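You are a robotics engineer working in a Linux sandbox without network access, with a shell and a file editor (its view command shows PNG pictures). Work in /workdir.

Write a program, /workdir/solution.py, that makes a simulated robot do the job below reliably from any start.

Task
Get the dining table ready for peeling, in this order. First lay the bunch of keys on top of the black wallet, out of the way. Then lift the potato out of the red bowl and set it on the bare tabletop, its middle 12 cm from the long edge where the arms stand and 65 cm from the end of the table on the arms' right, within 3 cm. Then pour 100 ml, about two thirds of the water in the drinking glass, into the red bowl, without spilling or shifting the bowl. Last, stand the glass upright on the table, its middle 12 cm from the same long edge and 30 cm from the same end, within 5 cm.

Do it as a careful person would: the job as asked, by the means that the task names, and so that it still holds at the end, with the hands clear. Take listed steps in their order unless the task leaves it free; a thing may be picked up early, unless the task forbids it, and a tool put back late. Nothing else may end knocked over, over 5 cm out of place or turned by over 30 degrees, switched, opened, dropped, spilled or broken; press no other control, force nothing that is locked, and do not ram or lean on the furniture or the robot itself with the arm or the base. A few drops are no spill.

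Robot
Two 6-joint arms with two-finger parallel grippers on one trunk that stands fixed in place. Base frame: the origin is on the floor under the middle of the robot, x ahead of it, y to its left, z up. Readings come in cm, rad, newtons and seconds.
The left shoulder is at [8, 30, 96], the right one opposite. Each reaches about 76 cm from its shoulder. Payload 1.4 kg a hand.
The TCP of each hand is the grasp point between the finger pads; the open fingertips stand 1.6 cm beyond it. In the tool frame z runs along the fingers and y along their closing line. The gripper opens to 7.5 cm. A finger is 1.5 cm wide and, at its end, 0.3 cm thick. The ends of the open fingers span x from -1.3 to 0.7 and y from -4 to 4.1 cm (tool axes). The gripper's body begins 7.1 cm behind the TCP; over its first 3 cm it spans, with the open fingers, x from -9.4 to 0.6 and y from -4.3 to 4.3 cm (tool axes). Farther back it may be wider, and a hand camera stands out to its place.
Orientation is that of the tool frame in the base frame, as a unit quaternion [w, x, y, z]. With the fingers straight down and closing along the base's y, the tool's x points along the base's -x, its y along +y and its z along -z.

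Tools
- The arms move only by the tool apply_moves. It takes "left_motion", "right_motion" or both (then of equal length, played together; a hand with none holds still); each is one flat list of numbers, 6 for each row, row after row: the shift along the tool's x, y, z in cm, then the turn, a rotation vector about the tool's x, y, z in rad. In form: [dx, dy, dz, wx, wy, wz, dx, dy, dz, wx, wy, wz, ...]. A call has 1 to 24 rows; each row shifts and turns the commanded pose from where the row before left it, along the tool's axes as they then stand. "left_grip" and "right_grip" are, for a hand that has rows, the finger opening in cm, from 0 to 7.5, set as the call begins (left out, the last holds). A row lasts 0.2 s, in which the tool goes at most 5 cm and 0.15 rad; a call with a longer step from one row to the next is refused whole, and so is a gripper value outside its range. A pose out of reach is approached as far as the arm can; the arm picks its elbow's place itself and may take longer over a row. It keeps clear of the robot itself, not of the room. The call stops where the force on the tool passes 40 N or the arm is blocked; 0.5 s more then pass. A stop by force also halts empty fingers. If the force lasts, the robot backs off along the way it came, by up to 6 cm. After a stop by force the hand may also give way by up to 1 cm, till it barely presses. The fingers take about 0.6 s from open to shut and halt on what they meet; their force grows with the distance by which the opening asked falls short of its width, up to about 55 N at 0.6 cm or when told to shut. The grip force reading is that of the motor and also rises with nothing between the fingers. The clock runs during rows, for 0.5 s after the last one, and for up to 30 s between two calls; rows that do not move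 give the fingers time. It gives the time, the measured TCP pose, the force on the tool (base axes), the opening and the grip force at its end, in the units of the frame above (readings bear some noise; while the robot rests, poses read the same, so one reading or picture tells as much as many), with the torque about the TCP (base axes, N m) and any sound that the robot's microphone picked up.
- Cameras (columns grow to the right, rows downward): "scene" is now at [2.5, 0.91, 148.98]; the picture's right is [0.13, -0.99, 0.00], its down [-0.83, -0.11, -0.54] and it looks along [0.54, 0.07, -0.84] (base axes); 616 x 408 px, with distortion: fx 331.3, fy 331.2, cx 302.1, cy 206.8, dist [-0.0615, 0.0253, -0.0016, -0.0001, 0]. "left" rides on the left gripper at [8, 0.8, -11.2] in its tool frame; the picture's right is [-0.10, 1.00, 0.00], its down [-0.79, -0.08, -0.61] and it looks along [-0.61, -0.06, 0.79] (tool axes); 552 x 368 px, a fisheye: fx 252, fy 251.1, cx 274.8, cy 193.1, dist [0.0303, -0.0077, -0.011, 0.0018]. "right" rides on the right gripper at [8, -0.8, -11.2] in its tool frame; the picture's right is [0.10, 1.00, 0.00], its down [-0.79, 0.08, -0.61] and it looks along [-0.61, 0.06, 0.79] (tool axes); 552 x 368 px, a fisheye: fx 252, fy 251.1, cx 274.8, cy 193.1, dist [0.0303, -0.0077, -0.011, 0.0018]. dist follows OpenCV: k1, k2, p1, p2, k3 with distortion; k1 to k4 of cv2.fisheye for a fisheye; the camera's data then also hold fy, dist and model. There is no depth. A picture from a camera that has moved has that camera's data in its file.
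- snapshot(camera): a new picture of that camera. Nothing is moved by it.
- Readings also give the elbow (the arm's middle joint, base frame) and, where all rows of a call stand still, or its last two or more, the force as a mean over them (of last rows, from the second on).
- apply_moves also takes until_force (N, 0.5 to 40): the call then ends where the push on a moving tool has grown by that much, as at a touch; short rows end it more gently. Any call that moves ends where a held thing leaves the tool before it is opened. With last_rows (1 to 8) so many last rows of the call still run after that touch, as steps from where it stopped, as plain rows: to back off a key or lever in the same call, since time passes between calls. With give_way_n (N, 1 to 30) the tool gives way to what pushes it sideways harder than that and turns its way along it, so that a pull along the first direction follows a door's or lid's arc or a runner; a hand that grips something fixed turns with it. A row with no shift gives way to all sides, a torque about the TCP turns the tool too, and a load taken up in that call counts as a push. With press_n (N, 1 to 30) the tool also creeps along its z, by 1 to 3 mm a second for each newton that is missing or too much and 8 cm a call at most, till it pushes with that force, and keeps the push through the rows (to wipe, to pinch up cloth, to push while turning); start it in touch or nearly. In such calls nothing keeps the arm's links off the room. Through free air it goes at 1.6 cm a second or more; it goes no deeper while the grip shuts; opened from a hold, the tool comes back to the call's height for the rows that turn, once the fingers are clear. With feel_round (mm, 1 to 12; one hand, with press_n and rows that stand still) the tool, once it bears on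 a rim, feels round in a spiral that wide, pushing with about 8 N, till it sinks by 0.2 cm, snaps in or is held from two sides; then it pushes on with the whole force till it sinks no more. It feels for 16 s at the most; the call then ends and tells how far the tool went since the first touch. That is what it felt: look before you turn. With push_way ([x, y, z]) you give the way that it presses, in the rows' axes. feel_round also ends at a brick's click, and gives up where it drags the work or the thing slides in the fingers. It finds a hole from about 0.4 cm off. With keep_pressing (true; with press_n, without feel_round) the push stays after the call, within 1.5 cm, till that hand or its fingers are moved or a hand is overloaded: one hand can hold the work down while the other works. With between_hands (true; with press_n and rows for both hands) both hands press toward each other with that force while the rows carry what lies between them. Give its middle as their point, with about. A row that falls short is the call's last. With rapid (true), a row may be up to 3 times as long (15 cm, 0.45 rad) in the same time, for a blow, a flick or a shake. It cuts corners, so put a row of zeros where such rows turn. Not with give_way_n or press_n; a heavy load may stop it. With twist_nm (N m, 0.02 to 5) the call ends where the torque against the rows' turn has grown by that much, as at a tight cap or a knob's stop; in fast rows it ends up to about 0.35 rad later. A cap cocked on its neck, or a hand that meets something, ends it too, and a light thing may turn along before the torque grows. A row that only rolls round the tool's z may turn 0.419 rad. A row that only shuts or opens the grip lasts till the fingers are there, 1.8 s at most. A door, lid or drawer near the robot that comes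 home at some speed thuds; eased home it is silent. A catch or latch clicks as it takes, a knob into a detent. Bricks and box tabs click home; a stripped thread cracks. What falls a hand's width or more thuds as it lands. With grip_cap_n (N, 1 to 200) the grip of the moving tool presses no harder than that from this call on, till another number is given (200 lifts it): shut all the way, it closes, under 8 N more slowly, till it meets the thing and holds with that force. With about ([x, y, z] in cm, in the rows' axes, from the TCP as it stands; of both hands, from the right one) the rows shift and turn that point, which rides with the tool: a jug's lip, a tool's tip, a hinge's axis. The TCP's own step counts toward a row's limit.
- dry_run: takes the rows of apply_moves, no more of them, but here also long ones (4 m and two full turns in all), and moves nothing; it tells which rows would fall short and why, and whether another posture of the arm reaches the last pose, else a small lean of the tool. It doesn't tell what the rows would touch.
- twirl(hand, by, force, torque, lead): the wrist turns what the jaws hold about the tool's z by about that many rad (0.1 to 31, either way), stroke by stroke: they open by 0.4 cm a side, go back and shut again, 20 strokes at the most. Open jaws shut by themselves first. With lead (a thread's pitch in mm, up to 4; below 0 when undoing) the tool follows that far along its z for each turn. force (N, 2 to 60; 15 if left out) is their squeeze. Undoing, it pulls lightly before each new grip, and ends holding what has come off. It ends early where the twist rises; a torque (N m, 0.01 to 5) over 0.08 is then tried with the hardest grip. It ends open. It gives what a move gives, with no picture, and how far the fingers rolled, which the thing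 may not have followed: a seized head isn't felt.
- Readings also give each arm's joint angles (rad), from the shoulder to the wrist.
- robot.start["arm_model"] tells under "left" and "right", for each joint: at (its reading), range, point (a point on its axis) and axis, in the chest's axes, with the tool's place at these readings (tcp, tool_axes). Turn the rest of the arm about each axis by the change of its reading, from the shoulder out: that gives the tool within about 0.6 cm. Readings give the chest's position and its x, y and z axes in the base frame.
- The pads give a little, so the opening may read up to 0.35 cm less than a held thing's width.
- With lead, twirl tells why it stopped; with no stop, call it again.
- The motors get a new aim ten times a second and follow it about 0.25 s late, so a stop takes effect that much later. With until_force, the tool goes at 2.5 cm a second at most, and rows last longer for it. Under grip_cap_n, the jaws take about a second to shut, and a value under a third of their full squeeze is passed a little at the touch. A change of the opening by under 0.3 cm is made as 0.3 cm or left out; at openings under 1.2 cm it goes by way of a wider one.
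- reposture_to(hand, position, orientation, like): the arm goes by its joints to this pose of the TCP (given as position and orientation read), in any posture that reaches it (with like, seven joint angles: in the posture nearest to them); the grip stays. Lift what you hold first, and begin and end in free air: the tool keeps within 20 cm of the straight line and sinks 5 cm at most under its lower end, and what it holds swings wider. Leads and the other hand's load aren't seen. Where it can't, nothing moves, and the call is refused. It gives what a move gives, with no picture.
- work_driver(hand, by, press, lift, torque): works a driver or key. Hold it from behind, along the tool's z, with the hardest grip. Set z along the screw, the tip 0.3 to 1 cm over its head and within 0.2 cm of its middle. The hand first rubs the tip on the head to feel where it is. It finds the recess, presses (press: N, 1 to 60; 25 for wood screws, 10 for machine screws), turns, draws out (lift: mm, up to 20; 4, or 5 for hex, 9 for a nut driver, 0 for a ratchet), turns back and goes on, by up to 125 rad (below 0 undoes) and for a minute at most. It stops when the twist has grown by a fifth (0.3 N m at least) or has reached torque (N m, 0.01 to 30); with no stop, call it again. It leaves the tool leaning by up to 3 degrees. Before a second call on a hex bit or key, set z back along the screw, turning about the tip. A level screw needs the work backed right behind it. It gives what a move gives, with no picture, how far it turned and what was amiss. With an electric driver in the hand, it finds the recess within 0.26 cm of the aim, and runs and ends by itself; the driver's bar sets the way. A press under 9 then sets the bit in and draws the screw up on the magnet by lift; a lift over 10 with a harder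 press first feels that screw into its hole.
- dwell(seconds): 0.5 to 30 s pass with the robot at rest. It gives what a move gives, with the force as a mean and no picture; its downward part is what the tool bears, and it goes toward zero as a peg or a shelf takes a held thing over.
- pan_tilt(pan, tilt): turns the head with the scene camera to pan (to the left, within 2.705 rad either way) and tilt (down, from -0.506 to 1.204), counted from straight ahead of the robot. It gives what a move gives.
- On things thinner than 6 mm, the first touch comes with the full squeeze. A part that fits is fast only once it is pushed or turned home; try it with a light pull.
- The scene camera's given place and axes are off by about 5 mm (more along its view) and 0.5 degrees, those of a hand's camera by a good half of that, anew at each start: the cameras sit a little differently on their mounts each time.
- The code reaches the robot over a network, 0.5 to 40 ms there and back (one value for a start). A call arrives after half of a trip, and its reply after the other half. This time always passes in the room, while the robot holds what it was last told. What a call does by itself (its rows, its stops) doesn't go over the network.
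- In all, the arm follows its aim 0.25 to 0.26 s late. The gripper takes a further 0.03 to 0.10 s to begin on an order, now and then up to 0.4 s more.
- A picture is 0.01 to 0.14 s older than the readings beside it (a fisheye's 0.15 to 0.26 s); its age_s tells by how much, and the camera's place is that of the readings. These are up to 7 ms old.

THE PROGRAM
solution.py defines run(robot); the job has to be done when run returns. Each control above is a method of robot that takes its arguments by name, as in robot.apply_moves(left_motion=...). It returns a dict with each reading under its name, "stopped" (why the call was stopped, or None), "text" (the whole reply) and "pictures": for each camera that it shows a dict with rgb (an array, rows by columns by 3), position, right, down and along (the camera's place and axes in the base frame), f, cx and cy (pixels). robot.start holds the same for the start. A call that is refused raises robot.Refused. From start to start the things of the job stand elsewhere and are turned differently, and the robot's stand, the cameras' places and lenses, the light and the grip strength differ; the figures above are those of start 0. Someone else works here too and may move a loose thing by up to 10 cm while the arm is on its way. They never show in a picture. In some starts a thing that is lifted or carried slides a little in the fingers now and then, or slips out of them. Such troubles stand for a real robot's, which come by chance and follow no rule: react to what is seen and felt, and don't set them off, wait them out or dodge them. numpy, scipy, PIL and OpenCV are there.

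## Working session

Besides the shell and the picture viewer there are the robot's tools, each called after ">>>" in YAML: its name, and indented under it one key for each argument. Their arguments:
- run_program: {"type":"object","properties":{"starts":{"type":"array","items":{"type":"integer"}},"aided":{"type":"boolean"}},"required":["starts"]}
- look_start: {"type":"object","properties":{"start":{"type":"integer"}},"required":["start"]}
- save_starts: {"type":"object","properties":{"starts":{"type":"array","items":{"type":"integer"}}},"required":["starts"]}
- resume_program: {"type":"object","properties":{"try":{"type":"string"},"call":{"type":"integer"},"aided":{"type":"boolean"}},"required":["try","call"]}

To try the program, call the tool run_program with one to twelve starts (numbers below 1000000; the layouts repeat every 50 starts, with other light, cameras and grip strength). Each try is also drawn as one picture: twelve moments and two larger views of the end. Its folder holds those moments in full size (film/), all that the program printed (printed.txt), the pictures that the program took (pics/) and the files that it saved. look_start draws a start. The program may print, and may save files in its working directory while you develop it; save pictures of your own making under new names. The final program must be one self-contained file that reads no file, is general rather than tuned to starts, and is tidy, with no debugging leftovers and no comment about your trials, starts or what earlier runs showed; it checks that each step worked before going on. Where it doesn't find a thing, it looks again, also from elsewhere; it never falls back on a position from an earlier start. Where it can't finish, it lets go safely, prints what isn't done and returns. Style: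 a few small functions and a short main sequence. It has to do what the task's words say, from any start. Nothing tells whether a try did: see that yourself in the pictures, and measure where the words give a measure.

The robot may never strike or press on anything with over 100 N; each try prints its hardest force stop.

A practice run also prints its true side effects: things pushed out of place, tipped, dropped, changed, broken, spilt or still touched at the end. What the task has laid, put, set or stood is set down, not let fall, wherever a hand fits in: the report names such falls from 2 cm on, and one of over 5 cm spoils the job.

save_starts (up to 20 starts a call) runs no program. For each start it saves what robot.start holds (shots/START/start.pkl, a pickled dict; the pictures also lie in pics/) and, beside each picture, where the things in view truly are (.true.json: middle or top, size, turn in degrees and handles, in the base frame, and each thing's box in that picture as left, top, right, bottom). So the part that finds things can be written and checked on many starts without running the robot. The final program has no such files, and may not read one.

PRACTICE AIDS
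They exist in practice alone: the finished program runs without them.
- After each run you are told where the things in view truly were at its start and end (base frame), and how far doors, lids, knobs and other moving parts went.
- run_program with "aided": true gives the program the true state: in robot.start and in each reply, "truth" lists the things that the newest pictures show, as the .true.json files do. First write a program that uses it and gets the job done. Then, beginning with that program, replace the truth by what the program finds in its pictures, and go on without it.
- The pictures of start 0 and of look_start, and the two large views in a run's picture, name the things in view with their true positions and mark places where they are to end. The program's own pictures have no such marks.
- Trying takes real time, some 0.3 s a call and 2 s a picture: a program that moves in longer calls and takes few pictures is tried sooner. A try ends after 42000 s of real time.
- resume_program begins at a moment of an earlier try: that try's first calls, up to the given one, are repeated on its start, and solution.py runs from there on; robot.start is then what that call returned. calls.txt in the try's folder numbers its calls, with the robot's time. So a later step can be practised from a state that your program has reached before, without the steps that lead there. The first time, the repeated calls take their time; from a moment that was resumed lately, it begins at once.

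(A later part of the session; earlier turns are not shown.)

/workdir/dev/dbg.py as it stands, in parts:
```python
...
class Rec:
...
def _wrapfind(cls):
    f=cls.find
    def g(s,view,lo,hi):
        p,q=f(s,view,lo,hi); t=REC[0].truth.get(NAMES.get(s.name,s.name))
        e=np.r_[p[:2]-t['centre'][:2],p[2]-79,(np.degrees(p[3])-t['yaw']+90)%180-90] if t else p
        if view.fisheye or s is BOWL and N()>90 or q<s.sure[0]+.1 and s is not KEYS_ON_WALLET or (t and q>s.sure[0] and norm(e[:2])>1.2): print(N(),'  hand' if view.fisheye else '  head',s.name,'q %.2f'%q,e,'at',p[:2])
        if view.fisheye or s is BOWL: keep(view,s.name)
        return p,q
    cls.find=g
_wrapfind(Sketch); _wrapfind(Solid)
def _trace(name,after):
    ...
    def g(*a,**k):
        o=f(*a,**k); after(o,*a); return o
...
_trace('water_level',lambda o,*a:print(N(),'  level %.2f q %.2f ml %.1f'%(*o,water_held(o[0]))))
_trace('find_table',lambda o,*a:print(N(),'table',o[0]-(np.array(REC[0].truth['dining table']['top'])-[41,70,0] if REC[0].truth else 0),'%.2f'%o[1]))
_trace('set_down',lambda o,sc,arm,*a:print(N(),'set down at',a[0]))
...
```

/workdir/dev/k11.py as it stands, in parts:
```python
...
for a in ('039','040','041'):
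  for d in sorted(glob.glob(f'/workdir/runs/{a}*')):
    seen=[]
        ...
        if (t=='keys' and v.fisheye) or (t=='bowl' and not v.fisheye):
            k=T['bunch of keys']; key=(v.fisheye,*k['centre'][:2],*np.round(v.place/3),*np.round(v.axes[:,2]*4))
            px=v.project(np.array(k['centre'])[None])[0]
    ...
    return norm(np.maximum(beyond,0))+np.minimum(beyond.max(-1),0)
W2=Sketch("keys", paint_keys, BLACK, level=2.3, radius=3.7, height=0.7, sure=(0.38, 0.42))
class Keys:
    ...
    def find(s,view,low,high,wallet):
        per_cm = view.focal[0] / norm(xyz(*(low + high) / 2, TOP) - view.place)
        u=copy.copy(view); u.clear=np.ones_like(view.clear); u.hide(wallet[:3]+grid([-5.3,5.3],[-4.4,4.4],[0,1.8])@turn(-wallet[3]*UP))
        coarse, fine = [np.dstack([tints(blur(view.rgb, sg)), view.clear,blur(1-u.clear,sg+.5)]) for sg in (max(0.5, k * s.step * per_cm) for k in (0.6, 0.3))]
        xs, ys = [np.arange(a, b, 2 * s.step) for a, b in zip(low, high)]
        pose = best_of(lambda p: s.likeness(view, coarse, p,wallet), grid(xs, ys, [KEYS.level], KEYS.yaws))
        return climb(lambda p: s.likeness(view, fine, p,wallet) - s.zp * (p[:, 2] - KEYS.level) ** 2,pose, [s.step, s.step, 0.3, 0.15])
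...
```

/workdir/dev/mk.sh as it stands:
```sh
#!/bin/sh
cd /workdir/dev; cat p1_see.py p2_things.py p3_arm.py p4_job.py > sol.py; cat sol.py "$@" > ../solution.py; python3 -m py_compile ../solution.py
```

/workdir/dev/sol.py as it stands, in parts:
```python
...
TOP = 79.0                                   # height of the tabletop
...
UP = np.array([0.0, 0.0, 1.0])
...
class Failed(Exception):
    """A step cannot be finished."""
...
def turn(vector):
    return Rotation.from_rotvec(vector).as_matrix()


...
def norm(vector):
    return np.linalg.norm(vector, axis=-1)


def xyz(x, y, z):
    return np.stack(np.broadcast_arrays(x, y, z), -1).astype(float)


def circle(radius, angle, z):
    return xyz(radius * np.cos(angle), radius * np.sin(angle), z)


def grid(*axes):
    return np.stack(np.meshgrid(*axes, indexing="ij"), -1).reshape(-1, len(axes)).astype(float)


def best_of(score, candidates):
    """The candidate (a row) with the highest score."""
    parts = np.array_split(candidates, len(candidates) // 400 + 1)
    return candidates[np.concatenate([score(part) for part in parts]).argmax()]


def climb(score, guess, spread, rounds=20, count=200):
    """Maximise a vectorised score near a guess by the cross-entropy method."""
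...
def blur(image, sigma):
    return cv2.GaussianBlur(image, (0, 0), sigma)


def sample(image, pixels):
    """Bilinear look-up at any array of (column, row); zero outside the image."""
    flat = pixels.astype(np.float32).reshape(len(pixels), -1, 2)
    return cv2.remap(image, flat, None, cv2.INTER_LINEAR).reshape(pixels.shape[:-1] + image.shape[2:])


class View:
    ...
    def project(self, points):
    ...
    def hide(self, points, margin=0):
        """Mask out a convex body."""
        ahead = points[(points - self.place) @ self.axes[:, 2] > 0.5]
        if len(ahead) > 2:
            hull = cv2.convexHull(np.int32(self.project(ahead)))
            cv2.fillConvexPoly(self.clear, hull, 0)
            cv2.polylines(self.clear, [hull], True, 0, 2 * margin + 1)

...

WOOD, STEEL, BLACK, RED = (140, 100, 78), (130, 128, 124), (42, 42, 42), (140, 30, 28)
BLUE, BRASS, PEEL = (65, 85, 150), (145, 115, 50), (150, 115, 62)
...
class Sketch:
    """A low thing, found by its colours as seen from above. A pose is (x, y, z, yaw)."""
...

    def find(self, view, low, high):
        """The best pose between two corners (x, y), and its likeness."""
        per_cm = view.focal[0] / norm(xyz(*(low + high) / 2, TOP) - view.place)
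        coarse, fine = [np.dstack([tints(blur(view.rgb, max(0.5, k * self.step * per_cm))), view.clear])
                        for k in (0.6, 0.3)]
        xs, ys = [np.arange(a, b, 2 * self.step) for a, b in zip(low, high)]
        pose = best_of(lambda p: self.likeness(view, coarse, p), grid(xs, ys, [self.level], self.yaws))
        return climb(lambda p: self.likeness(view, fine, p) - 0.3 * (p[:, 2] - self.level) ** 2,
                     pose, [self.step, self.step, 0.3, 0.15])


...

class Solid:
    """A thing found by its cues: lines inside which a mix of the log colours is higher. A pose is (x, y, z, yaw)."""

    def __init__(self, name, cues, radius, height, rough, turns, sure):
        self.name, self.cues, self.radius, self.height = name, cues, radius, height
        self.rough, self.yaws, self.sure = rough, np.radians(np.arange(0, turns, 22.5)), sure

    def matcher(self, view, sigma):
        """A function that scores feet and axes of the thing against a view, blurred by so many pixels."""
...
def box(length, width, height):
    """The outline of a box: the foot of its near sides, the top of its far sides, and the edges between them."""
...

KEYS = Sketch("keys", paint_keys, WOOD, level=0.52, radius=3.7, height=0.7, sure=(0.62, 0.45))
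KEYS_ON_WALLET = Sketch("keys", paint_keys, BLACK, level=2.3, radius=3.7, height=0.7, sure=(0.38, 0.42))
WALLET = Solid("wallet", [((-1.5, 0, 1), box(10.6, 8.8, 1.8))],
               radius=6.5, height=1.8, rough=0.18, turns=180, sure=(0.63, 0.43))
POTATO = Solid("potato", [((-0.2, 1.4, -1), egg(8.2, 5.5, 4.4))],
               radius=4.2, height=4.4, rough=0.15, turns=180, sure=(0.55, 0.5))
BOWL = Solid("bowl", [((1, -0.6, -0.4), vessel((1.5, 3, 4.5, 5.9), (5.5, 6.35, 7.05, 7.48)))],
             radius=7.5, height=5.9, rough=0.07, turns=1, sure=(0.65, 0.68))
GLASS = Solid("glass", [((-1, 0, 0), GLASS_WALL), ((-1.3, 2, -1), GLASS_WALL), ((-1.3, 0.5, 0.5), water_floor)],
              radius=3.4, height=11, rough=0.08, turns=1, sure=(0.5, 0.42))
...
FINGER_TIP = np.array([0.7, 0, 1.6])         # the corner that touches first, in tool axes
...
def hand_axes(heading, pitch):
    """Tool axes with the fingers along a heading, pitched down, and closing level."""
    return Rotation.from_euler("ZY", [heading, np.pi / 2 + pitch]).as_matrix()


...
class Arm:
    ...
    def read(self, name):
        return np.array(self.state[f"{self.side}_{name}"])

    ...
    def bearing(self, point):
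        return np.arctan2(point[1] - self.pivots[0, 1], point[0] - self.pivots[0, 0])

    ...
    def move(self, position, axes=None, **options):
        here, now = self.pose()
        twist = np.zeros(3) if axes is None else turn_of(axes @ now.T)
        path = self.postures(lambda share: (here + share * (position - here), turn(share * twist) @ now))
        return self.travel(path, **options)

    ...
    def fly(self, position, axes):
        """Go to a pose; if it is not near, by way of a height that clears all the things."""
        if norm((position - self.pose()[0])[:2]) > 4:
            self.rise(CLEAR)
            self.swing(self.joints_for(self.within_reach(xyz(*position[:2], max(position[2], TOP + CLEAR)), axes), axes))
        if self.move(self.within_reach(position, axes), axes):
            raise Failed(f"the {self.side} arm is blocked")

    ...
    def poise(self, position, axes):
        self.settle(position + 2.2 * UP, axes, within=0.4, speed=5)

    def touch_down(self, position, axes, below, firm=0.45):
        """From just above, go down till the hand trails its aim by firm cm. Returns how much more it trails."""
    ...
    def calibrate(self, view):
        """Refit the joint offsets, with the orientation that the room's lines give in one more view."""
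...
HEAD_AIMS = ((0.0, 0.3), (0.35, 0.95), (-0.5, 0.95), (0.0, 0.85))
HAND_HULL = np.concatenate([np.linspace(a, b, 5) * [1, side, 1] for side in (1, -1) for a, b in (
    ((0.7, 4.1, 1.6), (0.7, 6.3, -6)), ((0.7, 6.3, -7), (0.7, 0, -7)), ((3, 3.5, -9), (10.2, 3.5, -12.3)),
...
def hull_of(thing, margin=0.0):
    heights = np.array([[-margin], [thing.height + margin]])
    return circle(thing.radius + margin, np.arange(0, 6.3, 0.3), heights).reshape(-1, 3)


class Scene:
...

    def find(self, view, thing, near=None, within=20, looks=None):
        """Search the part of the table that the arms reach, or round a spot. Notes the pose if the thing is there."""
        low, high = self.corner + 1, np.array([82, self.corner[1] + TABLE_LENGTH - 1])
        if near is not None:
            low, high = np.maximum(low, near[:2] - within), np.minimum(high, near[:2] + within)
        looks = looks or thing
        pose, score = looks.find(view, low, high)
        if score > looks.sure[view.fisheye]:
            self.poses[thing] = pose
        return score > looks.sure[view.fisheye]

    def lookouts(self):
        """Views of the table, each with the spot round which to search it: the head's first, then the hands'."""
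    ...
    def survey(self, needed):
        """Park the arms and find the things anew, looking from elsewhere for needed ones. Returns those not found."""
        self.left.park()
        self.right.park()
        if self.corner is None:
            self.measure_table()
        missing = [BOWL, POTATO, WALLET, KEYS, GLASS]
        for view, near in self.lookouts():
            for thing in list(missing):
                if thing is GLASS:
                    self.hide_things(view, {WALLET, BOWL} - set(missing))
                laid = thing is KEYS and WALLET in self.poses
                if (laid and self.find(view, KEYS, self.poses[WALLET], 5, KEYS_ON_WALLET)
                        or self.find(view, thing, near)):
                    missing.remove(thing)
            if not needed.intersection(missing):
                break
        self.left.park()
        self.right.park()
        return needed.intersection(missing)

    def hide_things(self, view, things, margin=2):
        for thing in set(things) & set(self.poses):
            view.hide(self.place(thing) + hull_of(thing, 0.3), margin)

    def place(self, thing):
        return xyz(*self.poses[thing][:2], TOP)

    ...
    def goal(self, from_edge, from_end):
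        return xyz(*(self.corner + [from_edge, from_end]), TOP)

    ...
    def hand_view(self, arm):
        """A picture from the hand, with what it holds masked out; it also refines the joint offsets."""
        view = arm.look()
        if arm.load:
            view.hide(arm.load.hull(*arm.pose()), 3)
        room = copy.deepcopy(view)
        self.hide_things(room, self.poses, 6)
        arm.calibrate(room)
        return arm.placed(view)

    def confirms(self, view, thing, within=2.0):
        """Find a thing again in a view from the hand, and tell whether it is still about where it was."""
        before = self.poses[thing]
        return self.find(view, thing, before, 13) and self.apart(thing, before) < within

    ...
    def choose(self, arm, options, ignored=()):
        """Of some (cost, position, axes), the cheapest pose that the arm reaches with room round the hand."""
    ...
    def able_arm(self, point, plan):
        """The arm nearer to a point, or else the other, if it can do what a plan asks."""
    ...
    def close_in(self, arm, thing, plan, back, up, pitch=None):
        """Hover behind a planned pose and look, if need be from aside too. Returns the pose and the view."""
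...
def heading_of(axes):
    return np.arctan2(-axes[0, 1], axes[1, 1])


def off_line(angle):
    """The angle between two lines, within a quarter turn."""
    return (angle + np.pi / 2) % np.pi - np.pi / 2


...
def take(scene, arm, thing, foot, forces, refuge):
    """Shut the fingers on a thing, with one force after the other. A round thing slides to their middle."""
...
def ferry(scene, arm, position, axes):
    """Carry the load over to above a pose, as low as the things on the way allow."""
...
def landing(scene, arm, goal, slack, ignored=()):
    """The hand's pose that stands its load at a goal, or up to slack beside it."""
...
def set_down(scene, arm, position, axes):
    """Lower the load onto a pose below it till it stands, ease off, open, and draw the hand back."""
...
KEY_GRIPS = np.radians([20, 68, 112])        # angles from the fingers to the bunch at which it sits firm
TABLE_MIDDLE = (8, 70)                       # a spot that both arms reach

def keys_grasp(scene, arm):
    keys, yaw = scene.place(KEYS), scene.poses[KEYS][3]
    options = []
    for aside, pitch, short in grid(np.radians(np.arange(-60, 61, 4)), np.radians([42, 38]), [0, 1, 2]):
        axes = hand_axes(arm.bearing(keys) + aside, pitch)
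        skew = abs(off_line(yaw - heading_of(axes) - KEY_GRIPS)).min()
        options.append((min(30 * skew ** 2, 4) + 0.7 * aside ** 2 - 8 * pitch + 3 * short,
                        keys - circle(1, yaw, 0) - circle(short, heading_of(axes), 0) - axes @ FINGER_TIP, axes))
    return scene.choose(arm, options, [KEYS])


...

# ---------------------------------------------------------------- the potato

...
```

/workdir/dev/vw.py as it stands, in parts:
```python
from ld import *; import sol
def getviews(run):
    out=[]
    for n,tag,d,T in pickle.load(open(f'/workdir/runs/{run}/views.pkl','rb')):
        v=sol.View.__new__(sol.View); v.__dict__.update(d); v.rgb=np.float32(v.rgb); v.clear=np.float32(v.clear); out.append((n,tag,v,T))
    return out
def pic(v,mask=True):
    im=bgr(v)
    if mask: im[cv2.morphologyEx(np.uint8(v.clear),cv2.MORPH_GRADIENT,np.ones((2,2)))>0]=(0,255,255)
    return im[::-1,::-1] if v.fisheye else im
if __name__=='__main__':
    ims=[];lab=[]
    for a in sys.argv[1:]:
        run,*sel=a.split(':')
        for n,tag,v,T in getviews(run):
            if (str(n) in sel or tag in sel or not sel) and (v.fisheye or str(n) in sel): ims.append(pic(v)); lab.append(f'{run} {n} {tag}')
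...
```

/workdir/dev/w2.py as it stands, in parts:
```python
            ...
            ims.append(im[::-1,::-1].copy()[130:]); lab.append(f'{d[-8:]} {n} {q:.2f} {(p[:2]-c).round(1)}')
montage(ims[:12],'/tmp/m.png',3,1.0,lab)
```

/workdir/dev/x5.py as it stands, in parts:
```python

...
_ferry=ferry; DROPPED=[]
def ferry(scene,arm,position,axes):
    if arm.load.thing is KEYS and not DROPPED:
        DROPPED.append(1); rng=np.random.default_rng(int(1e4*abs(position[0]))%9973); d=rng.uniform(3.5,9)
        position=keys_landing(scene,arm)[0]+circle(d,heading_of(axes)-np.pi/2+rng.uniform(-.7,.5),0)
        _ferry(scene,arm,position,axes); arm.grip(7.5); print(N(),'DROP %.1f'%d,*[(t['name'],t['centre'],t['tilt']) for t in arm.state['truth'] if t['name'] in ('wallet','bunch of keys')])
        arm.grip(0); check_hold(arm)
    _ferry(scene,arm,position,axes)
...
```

```bash
cd /workdir/dev; python3 - <<'E'
s=open('k11.py').read()
s=s.replace('''W2=Sketch("keys", paint_keys, BLACK, level=2.3, radius=3.7, height=0.7, sure=(0.38, 0.42))''','''W2=Sketch("keys", paint_keys, (43,42,42), level=2.3, radius=3.7, height=0.7, sure=(0.38, 0.42))
assert W2.points.shape==KEYS.points.shape''')
open('k11.py','w').write(s)
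E
./mk.sh; time python3 k11.py 1 .002 0 .3
```

```text
head flat 43 wrong 0 q min/med 0.77 0.82 false max 0.4 err med [0.47 1.45]
head on 30 wrong 0 q min/med 0.64 0.72 false max 0.41 err med [0.47 2.67]
head lean 8 wrong 0 q min/med 0.58 0.73 false max 0.4 err med [0.66 2.08]
     151/48 0.1 1 q0.72; 154/49 0.6 3 q0.75; 155/50 0.7 1 q0.74; 156/49 1.1 0 q0.73; 157/49 1.1 4 q0.75; 160/49 0.1 1 q0.72; 160/84 0.4 3 q0.58; 164/49 0.7 4 q0.69;
hand flat 43 wrong 0 q min/med 0.48 0.82 false max 0.43 err med [0.24 1.07]
hand on 3 wrong 2 q min/med 0.48 0.5 false max 0.26 err med [  3.73 165.77]
     150/54 3.9 166 q0.48; 150/71 0.4 3 q0.51; 150/155 3.7 166 q0.50;
hand lean 35 wrong 18 q min/med 0.3 0.46 false max 0.42 err med [ 2.92 50.79]
     151/63 0.9 2 q0.72; 151/69 1.6 8 q0.50; 151/72 1.4 7 q0.50; 151/75 4.1 169 q0.52; 151/293 1.8 8 q0.46; 151/299 4.4 170 q0.51; 154/54 0.5 6 q0.69; 155/55 0.2 8 q0.72; 156/60 0.1 1 q0.72; 156/67 0.3 6 q0.65; 157/54 0.8 2 q0.79; 160/67 0.1 4 q0.76; 164/54 10.9 58 q0.39; 164/60 3.2 93 q0.33; 164/65 10.9 58 q0.41; 164/70 10.5 62 q0.40; 164/91 11.1 56 q0.41; 164/109 9.3 100 q0.32; 164/115 2.9 101 q0.34; 164/123 10.9 53 q0.38; 164/208 8.8 91 q0.32; 164/219 11.4 56 q0.41; 164/222 8.0 91 q0.30; 164/245 0.4 9 q0.46; 164/251 0.3 3 q0.51; 164/256 0.4 8 q0.62; 164/261 0.3 5 q0.74; 164/300 0.1 6 q0.73; 164/347 10.6 55 q0.37; 164/380 10.9 61 q0.38; 164/386 3.1 94 q0.35; 164/396 10.8 51 q0.40; 164/483 10.6 55 q0.37; 164/517 0.3 6 q0.68; 164/522 0.2 7 q0.76;
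real	4m39.363s
user	9m3.368s
sys	0m1.455s
```

```bash
cd /workdir/dev; cat > k12.py <<'E'
from k11 import *
want=[('150',54),('150',155),('151',69),('151',75),('164',54),('164',60),('164',245),('164',261)]
ims=[]
K=Keys()
for i,(run,n,v,T) in enumerate(D):
    if (run[-3:],n) in want and run.startswith('041') and v.fisheye:
        k=T['bunch of keys']; c=np.array(k['centre']); w=np.array(T['wallet']['centre'][:2])
        wp,wq=WALLET.find(v,w-3,w+3)
        im=np.uint8(v.rgb*(0.6+0.4*v.clear[...,None])); px=v.project(c[None])[0].astype(int)
        im=np.clip(im*1.4,0,255).astype(np.uint8)
        pts=v.project(wp[:3]+grid([-5.3,5.3],[-4.4,4.4],[0,1.8])@turn(-wp[3]*UP))
        for p in pts: cv2.circle(im,tuple(map(int,p)),1,(0,255,0),-1)
        cv2.circle(im,tuple(map(int,px)),1,(255,0,0),-1)
        x0,y0=np.clip(px[0]-100,0,352),np.clip(px[1]-80,0,208)
        im=cv2.resize(im[y0:y0+160,x0:x0+200],None,fx=2,fy=2)
        cv2.putText(im,'%s/%d t%.0f z%.1f wq%.2f'%(run[-3:],n,k['tilt'],c[2]-79,wq),(3,15),0,.55,(255,255,0),1)
        ims.append(im)
while len(ims)%4: ims.append(ims[0]*0)
cv2.imwrite('/tmp/m.png',np.vstack([np.hstack(ims[i:i+4]) for i in range(0,len(ims),4)])[...,::-1])
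E
python3 k12.py
```

```text
(no output)
```

View /tmp/m.png

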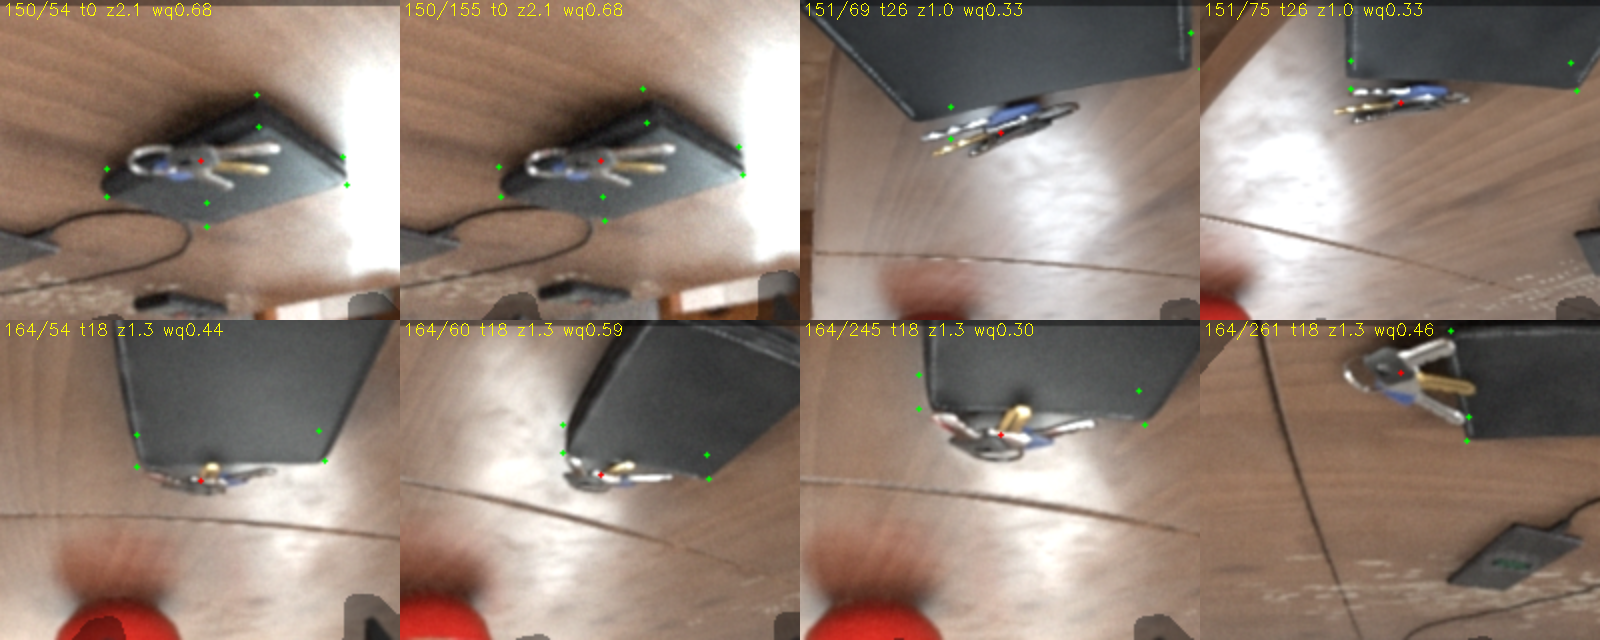

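```bash
cd /workdir/dev; cp p3_arm.py p3_arm.bak; python3 - <<'E'
s=open('p2_things.py').read()
a=s.index('WOOD, STEEL'); b=s.index('class Solid:')
new='''WOOD, STEEL, BLACK, BLUE, BRASS = (140, 100, 78), (130, 128, 124), (42, 42, 42), (65, 85, 150), (145, 115, 50)
WALLET_SIZE = np.array([10.6, 8.8, 1.8])


def tints(rgb):
    """Brightness, red over green and green over blue, all as logarithms."""
    return np.log(np.float32(rgb) + 15) @ np.float32([[0.075, 1, 0], [0.075, -1, 1], [0.075, 0, -1]])


def paint_keys(x, y):
    """Three keys fanned out from a ring, the middle one along x: their colours, where they are, and how high."""
    ring = np.hypot(x + 2.3, y)
    layers = [(abs(ring - 1.15) < 0.12, STEEL, 0)]
    for angle, raised, head, blade in ((-0.56, -0.22, BLUE, STEEL), (0, 0, STEEL, BRASS), (0.56, 0.3, BLACK, STEEL)):
        along = (x + 2.3) * np.cos(angle) + y * np.sin(angle)
        aside = y * np.cos(angle) - (x + 2.3) * np.sin(angle)
        layers += [((abs(along - 4.2) < 1.45) & (abs(aside) < 0.42), blade, raised),
                   ((along - 1.85) ** 4 + aside ** 4 < 1.15 ** 4, head, raised)]
    image = np.zeros(x.shape + (5,), np.float32)
    for inside, colour, raised in layers:
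        image[inside] = *colour, 1, raised
    return image[..., :3], image[..., 3], image[..., 4]


def off_wallet(wallet, points):
    """How far points lie outside the outline of the wallet at a pose; below zero inside it."""
    beyond = abs((points - wallet[:3]) @ turn(wallet[3] * UP))[..., :2] - WALLET_SIZE[:2] / 2
    return np.maximum(beyond[..., 0], beyond[..., 1])


class Bunch:
    """The keys, found by their colours: on the table, on the wallet or leaning on it. A pose is (x, y, z, yaw)."""

    name, radius, height = "keys", 3.7, 0.7
    level, step, yaws = TOP + 0.52, 0.4, np.radians(np.arange(0, 360, 22.5))
    sure = (0.54, 0.45)                      # the scores that count as found, from the head and from a hand

    def __init__(self):
        fine = self.step / 8
        x, y = np.mgrid[-9:9:fine, -9:9:fine]
        colours, covered, raised = paint_keys(x, y)
        away, nearest = distance_transform_edt(1 - covered, fine, return_indices=True)
        used = (away < 3 * self.step) & (np.indices(x.shape) % 8 == 0).all(0)
        self.points = xyz(x, y, raised[tuple(nearest)])[used]
        self.on_wood, self.on_black = [tints(blur(colours + (1 - covered[..., None]) * ground, 4))[used]
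                                       for ground in (WOOD, BLACK)]

    def likeness(self, view, image, wallet, poses):
        """Correlation with the picture for each pose, apart from what the wallet's own outline explains."""
        points = poses[:, None, :3] + self.points @ turn(-poses[:, 3:] * UP)
        off = off_wallet(wallet, poses[:, None, :3])
        leaning = (off < 3.3) * (1 - off_wallet(wallet, points) / (abs(off) + 3.3))
        points[..., 2] += WALLET_SIZE[2] * np.where(off < 0, 1, leaning)
        seen, weight, dark = np.split(sample(image, view.project(points)), [3, 4], -1)
        share = weight / (weight.sum(1, keepdims=True) + 1e-6)

        def mean(values):
            return share.transpose(0, 2, 1) @ values

        a, b, c = [t - mean(t) for t in (seen, self.on_wood + dark * (self.on_black - self.on_wood), dark)]
        a, b = [t - c * (mean(t * c) / (mean(c * c) + 0.001)) for t in (a, b)]
        ab, aa, bb = [mean(t).sum((1, 2)) for t in (a * b, a * a, b * b)]
        return ab / np.sqrt((aa + 0.002) * (bb + 0.002)) * np.minimum(1, 1.3 * weight.mean((1, 2)))

    def find(self, view, low, high, known):
        """The best pose between two corners (x, y), and its likeness."""
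        wallet, bare = known.get(WALLET, np.zeros(4)), copy.copy(view)
        bare.clear = np.ones_like(view.clear)
        bare.hide(wallet[:3] + (grid([-0.5, 0.5], [-0.5, 0.5], [0, 1]) * WALLET_SIZE) @ turn(-wallet[3] * UP))
        per_cm = view.focal[0] / norm(xyz(*(low + high) / 2, TOP) - view.place)
        coarse, fine = [np.dstack([tints(blur(view.rgb, sigma)), view.clear, blur(1 - bare.clear, sigma + 0.5)])
                        for sigma in np.maximum(0.5, np.array([0.6, 0.3]) * self.step * per_cm)]
        xs, ys = [np.arange(a, b, 2 * self.step) for a, b in zip(low, high)]
        pose = best_of(lambda p: self.likeness(view, coarse, wallet, p), grid(xs, ys, [self.level], self.yaws))
        return climb(lambda p: self.likeness(view, fine, wallet, p) - 0.3 * (p[:, 2] - self.level) ** 2,
                     pose, [self.step, self.step, 0.3, 0.15])


'''
s=s[:a]+new+s[b:]
a=s.index('KEYS = Sketch('); b=s.index('POTATO = Solid')
s=s[:a]+'''KEYS = Bunch()
WALLET = Solid("wallet", [((-1.5, 0, 1), box(*WALLET_SIZE))],
               radius=6.5, height=WALLET_SIZE[2], rough=0.18, turns=180, sure=(0.63, 0.43))
'''+s[b:]
s=s.replace('''    def find(self, view, low, high):
        """The best pose (of the foot''','''    def find(self, view, low, high, known=None):
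        """The best pose (of the foot''')
open('p2_things.py','w').write(s)

s=open('p4_job.py').read()
def rep(a,b):
    global s
    assert s.count(a)==1,a
    s=s.replace(a,b)
rep('''    def find(self, view, thing, near=None, within=20, looks=None):''','''    def find(self, view, thing, near=None, within=20):''')
rep('''        looks = looks or thing
        pose, score = looks.find(view, low, high)
        if score > looks.sure[view.fisheye]:
            self.poses[thing] = pose
        return score > looks.sure[view.fisheye]
''','''        pose, score = thing.find(view, low, high, self.poses)
        if score > thing.sure[view.fisheye]:
            self.poses[thing] = pose
        return score > thing.sure[view.fisheye]
''')
rep('''        missing = [BOWL, POTATO, WALLET, KEYS, GLASS]
        for view, near in self.lookouts():
            for thing in list(missing):
                if thing is GLASS:
                    self.hide_things(view, {WALLET, BOWL} - set(missing))
                laid = thing is KEYS and WALLET in self.poses
                if (laid and self.find(view, KEYS, self.poses[WALLET], 5, KEYS_ON_WALLET)
                        or self.find(view, thing, near)):
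                    missing.remove(thing)
''','''        missing = list(DECOYS)
        for view, near in self.lookouts():
            for thing in list(missing):
                if self.find(self.without(view, DECOYS[thing] - set(missing), 2), thing, near):
                    missing.remove(thing)
''')
rep('''    def hide_things(self, view, things, margin=2):
        for thing in set(things) & set(self.poses):
            view.hide(self.place(thing) + hull_of(thing, 0.3), margin)
''','''    def without(self, view, things, margin):
        """A copy of a view with some things masked out."""
        view = copy.deepcopy(view)
        for thing in things:
            view.hide(self.place(thing) + hull_of(thing, 0.3), margin)
        return view
''')
rep('''        room = copy.deepcopy(view)
        self.hide_things(room, self.poses, 6)
        arm.calibrate(room)
''','''        arm.calibrate(self.without(view, self.poses, 6))
''')
rep('''HAND_HULL = ''','''DECOYS = {BOWL: set(), POTATO: set(), WALLET: set(),            # in the order of search: what each may be taken for
          GLASS: {BOWL, WALLET}, KEYS: {BOWL, POTATO, GLASS}}
HAND_HULL = ''')
a=s.index('def keys_grasp'); b=s.index('# ---------------------------------------------------------------- the potato')
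s=s[:a]+'''def keys_off_wallet(scene):
    return off_wallet(scene.poses[WALLET], scene.place(KEYS))


def keys_foot(scene):
    return scene.place(KEYS) + (keys_off_wallet(scene) < 0) * WALLET.height * UP


def keys_grasp(scene, arm):
    """With the fingertips beside the keys' heads, or some way short of them where there is no room."""
    keys, yaw, options = keys_foot(scene), scene.poses[KEYS][3], []
    for aside, pitch, short in grid(np.radians(np.arange(-60, 61, 4)), np.radians([42, 38]), [0, 1, 2]):
        heading = arm.bearing(keys) + aside
        axes, skew = hand_axes(heading, pitch), abs(off_line(yaw - heading - KEY_GRIPS)).min()
        tips = keys - circle(1, yaw, 0) - circle(short + np.copysign(0.25, np.cos(yaw - heading)), heading, 0)
        options.append((min(30 * skew ** 2, 4) + 0.7 * aside ** 2 - 8 * pitch + 3 * short,
                        tips - axes @ FINGER_TIP, axes))
    return scene.choose(arm, options, [KEYS, WALLET][:1 + (keys_off_wallet(scene) < 0)])


def keys_landing(scene, arm):
    return landing(scene, arm, scene.place(WALLET) + WALLET.height * UP, 2, [WALLET])


def pick_keys(scene, arm):
    """Right by the wallet the hand's low camera shows too little of the keys, and the head's view has to do."""
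    if keys_off_wallet(scene) > KEYS.radius:
        scene.close_in(arm, KEYS, functools.partial(keys_grasp, scene), 5, 11)
    position, axes = keys_grasp(scene, arm)
    if keys_off_wallet(scene) <= KEYS.radius:
        arm.fly(position + circle(-5, heading_of(axes), 11), axes)
    arm.move(position + circle(-1, heading_of(axes), 4), axes)
    arm.poise(position, axes)
    arm.touch_down(position, axes, 0.9)
    take(scene, arm, KEYS, keys_foot(scene), (8, 20), scene.goal(*TABLE_MIDDLE))


def lay_keys(scene):
    arm = scene.able_arm(scene.place(WALLET), functools.partial(keys_grasp, scene))
    pick_keys(scene, arm)
    for aside in (-10, -7, 7):
        position, axes = keys_landing(scene, arm)
        ferry(scene, arm, position + turn(heading_of(axes) * UP) @ [-1, aside, 0], axes)
        if scene.confirms(scene.hand_view(arm), WALLET):
            return set_down(scene, arm, *keys_landing(scene, arm))
    raise Failed("the hand's camera does not find the wallet")


def keys_are_laid(scene):
    return keys_off_wallet(scene) < -1.3


'''+s[b:]
open('p4_job.py','w').write(s)

s=open('dbg.py').read()
rep('def g(s,view,lo,hi):\n        p,q=f(s,view,lo,hi)','def g(s,view,lo,hi,kn=None):\n        p,q=f(s,view,lo,hi,kn)')
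rep(' and s is not KEYS_ON_WALLET','')
rep('_wrapfind(Sketch)','_wrapfind(Bunch)')
open('dbg.py','w').write(s)
E
./mk.sh
cat > k13.py <<'E'
from vw import *
import glob,copy,time
from sol import *
from multiprocessing import Pool
np.set_printoptions(precision=2,suppress=True,linewidth=170)
D=[]
for a in ('039','040','041'):
  for d in sorted(glob.glob(f'/workdir/runs/{a}*')):
    seen=[]
    for n,t,v,T in getviews(d.split('/')[-1]):
        if (t=='keys' and v.fisheye) or (t=='bowl' and not v.fisheye):
            k=T['bunch of keys']; key=(v.fisheye,*k['centre'][:2],*np.round(v.place/3),*np.round(v.axes[:,2]*4))
            px=v.project(np.array(k['centre'])[None])[0]
            if key in seen or k['tilt']>90 or k['centre'][2]>81.6 or sample(v.clear,px[None,None])[0,0]<.5 or v.fisheye and (norm(v.place-k['centre'])>36 or k['centre'][2]>79.5): continue
            seen.append(key); D.append((d.split('/')[-1],n,v,T))
def one(i):
    run,n,v,T=D[i]; k=T['bunch of keys']; c=np.array(k['centre'][:2]); w=np.array(T['wallet']['centre'][:2])
    wp,wq=WALLET.find(v,w-3,w+3) if not v.fisheye else (0,0)
    if wq<.4: wp=np.r_[w+[.3,.3],79,np.radians(T['wallet']['yaw'])]
    kind='flat' if k['centre'][2]<79.5 else 'on' if k['tilt']<6 and k['centre'][2]>80.9 else 'lean'
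    co=np.array(T['dining table']['top'][:2])-[41,70]
    lo,hi=(np.maximum(c-13,co+1),c+13) if v.fisheye else (co+1,np.array([82,co[1]+139]))
    v=copy.deepcopy(v)
    if not v.fisheye:
        for th in (BOWL,POTATO,GLASS): v.hide(xyz(*T[th.name]['centre'][:2],79)+hull_of(th,.3),2)
    t=time.process_time(); p,q=KEYS.find(v,lo,hi,{WALLET:wp}); t=time.process_time()-t
    f=0,(0,0)
    if i%2==0:
        v.hide(np.array(k['centre'])-.35*UP+hull_of(KEYS,0),0); fp,fq=KEYS.find(v,lo,hi,{WALLET:wp}); f=fq,fp[:2]
    return v.fisheye,kind,run,n,norm(p[:2]-c),abs((np.degrees(p[3])-k['yaw']+180)%360-180),q,f[0],t,*f[1],co[0]
if __name__=='__main__':
    with Pool(2) as P: R=P.map(one,range(len(D)),1)
    for fe in (0,1):
        for kind in ('flat','on','lean'):
            S=[r for r in R if r[0]==fe and r[1]==kind]
            if not S: continue
            E=np.array([r[4:] for r in S]); print('hand' if fe else 'head',kind,len(S),'wrong',int(((E[:,0]>2)|(E[:,1]>25)).sum()),'q',np.sort(E[:,2])[:5],np.median(E[:,2]).round(2),'false',E[np.argsort(-E[:,3])[:3]][:,[3,5,6]].tolist(),'err med',np.median(E[:,:2],0),'max',E[:,:2].max(0),'t',E[:,4].mean(),'edge',E[:,7].min(),E[:,7].max())
E
OMP_NUM_THREADS=1 timeout 570 python3 k13.py
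```

```text
head flat 43 wrong 0 q [0.77 0.77 0.79 0.8  0.8 ] 0.82 false [[0.38314905980080355, 81.18874334098471, 22.974584793631426], [0.37985501798917687, 81.32036645249435, 19.112739345551837], [0.37947711507359005, 81.07650985868715, 28.545346322786795]] err med [0.47 1.43] max [1.17 3.73] t 5.700372086255811 edge 46.0 51.0
head on 30 wrong 0 q [0.64 0.64 0.66 0.67 0.68] 0.72 false [[0.3842472152941582, 80.99727213722379, 28.070890854902366], [0.3801651195255951, 81.4083281108364, 28.815366886655973], [0.37364209722256414, 81.17907712417151, 23.04341776507796]] err med [0.46 2.61] max [1.29 5.43] t 5.671517967833335 edge 46.0 51.0
head lean 8 wrong 0 q [0.58 0.69 0.72 0.72 0.73] 0.73 false [[0.3826046412166842, 81.1913666993946, 28.039005160939567], [0.3790508976823432, 81.44830434646394, 19.3916983297675], [0.37289781648062287, 80.85733183517627, 25.74825714179049]] err med [0.68 2.64] max [1.06 3.65] t 5.842558274500007 edge 46.0 46.0
hand flat 43 wrong 0 q [0.48 0.54 0.59 0.59 0.66] 0.82 false [[0.44493642156903457, 54.82014948314708, 0.598408671570125], [0.39285235993704903, 81.06365663979238, 24.82180357967334], [0.3806292045715423, 56.56179140304706, 1.2941069468117992]] err med [0.24 1.1 ] max [0.68 4.6 ] t 0.9062394291627922 edge 46.0 51.0
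```

```bash
cd /workdir/dev; python3 - <<'E'
def rep(a,b):
    global s
    assert s.count(a)==1,a
    s=s.replace(a,b)
s=open('p2_things.py').read()
rep('sure = (0.54, 0.45) ','sure = (0.5, 0.45)  ')
open('p2_things.py','w').write(s)
s=open('p4_job.py').read()
rep('''        scene.close_in(arm, KEYS, functools.partial(keys_grasp, scene), 5, 11)
    position, axes = keys_grasp(scene, arm)
    if keys_off_wallet(scene) <= KEYS.radius:
''','''        position, axes, _ = scene.close_in(arm, KEYS, functools.partial(keys_grasp, scene), 5, 11)
    else:
        position, axes = keys_grasp(scene, arm)
''')
rep('[KEYS, WALLET][:1 + (keys_off_wallet(scene) < 0)]','[KEYS, WALLET] if keys_off_wallet(scene) < 0 else [KEYS]')
rep('    return keys_off_wallet(scene) < -1.3','    return KEYS not in scene.fallen and keys_off_wallet(scene) < -1.3')
open('p4_job.py','w').write(s)
s=open('x5.py').read()
rep('rng.uniform(3.5,9)','rng.uniform(1.5,8.5)')
open('x5.py','w').write(s)
E
./mk.sh dbg.py x5.py
```

```text
(no output)
```

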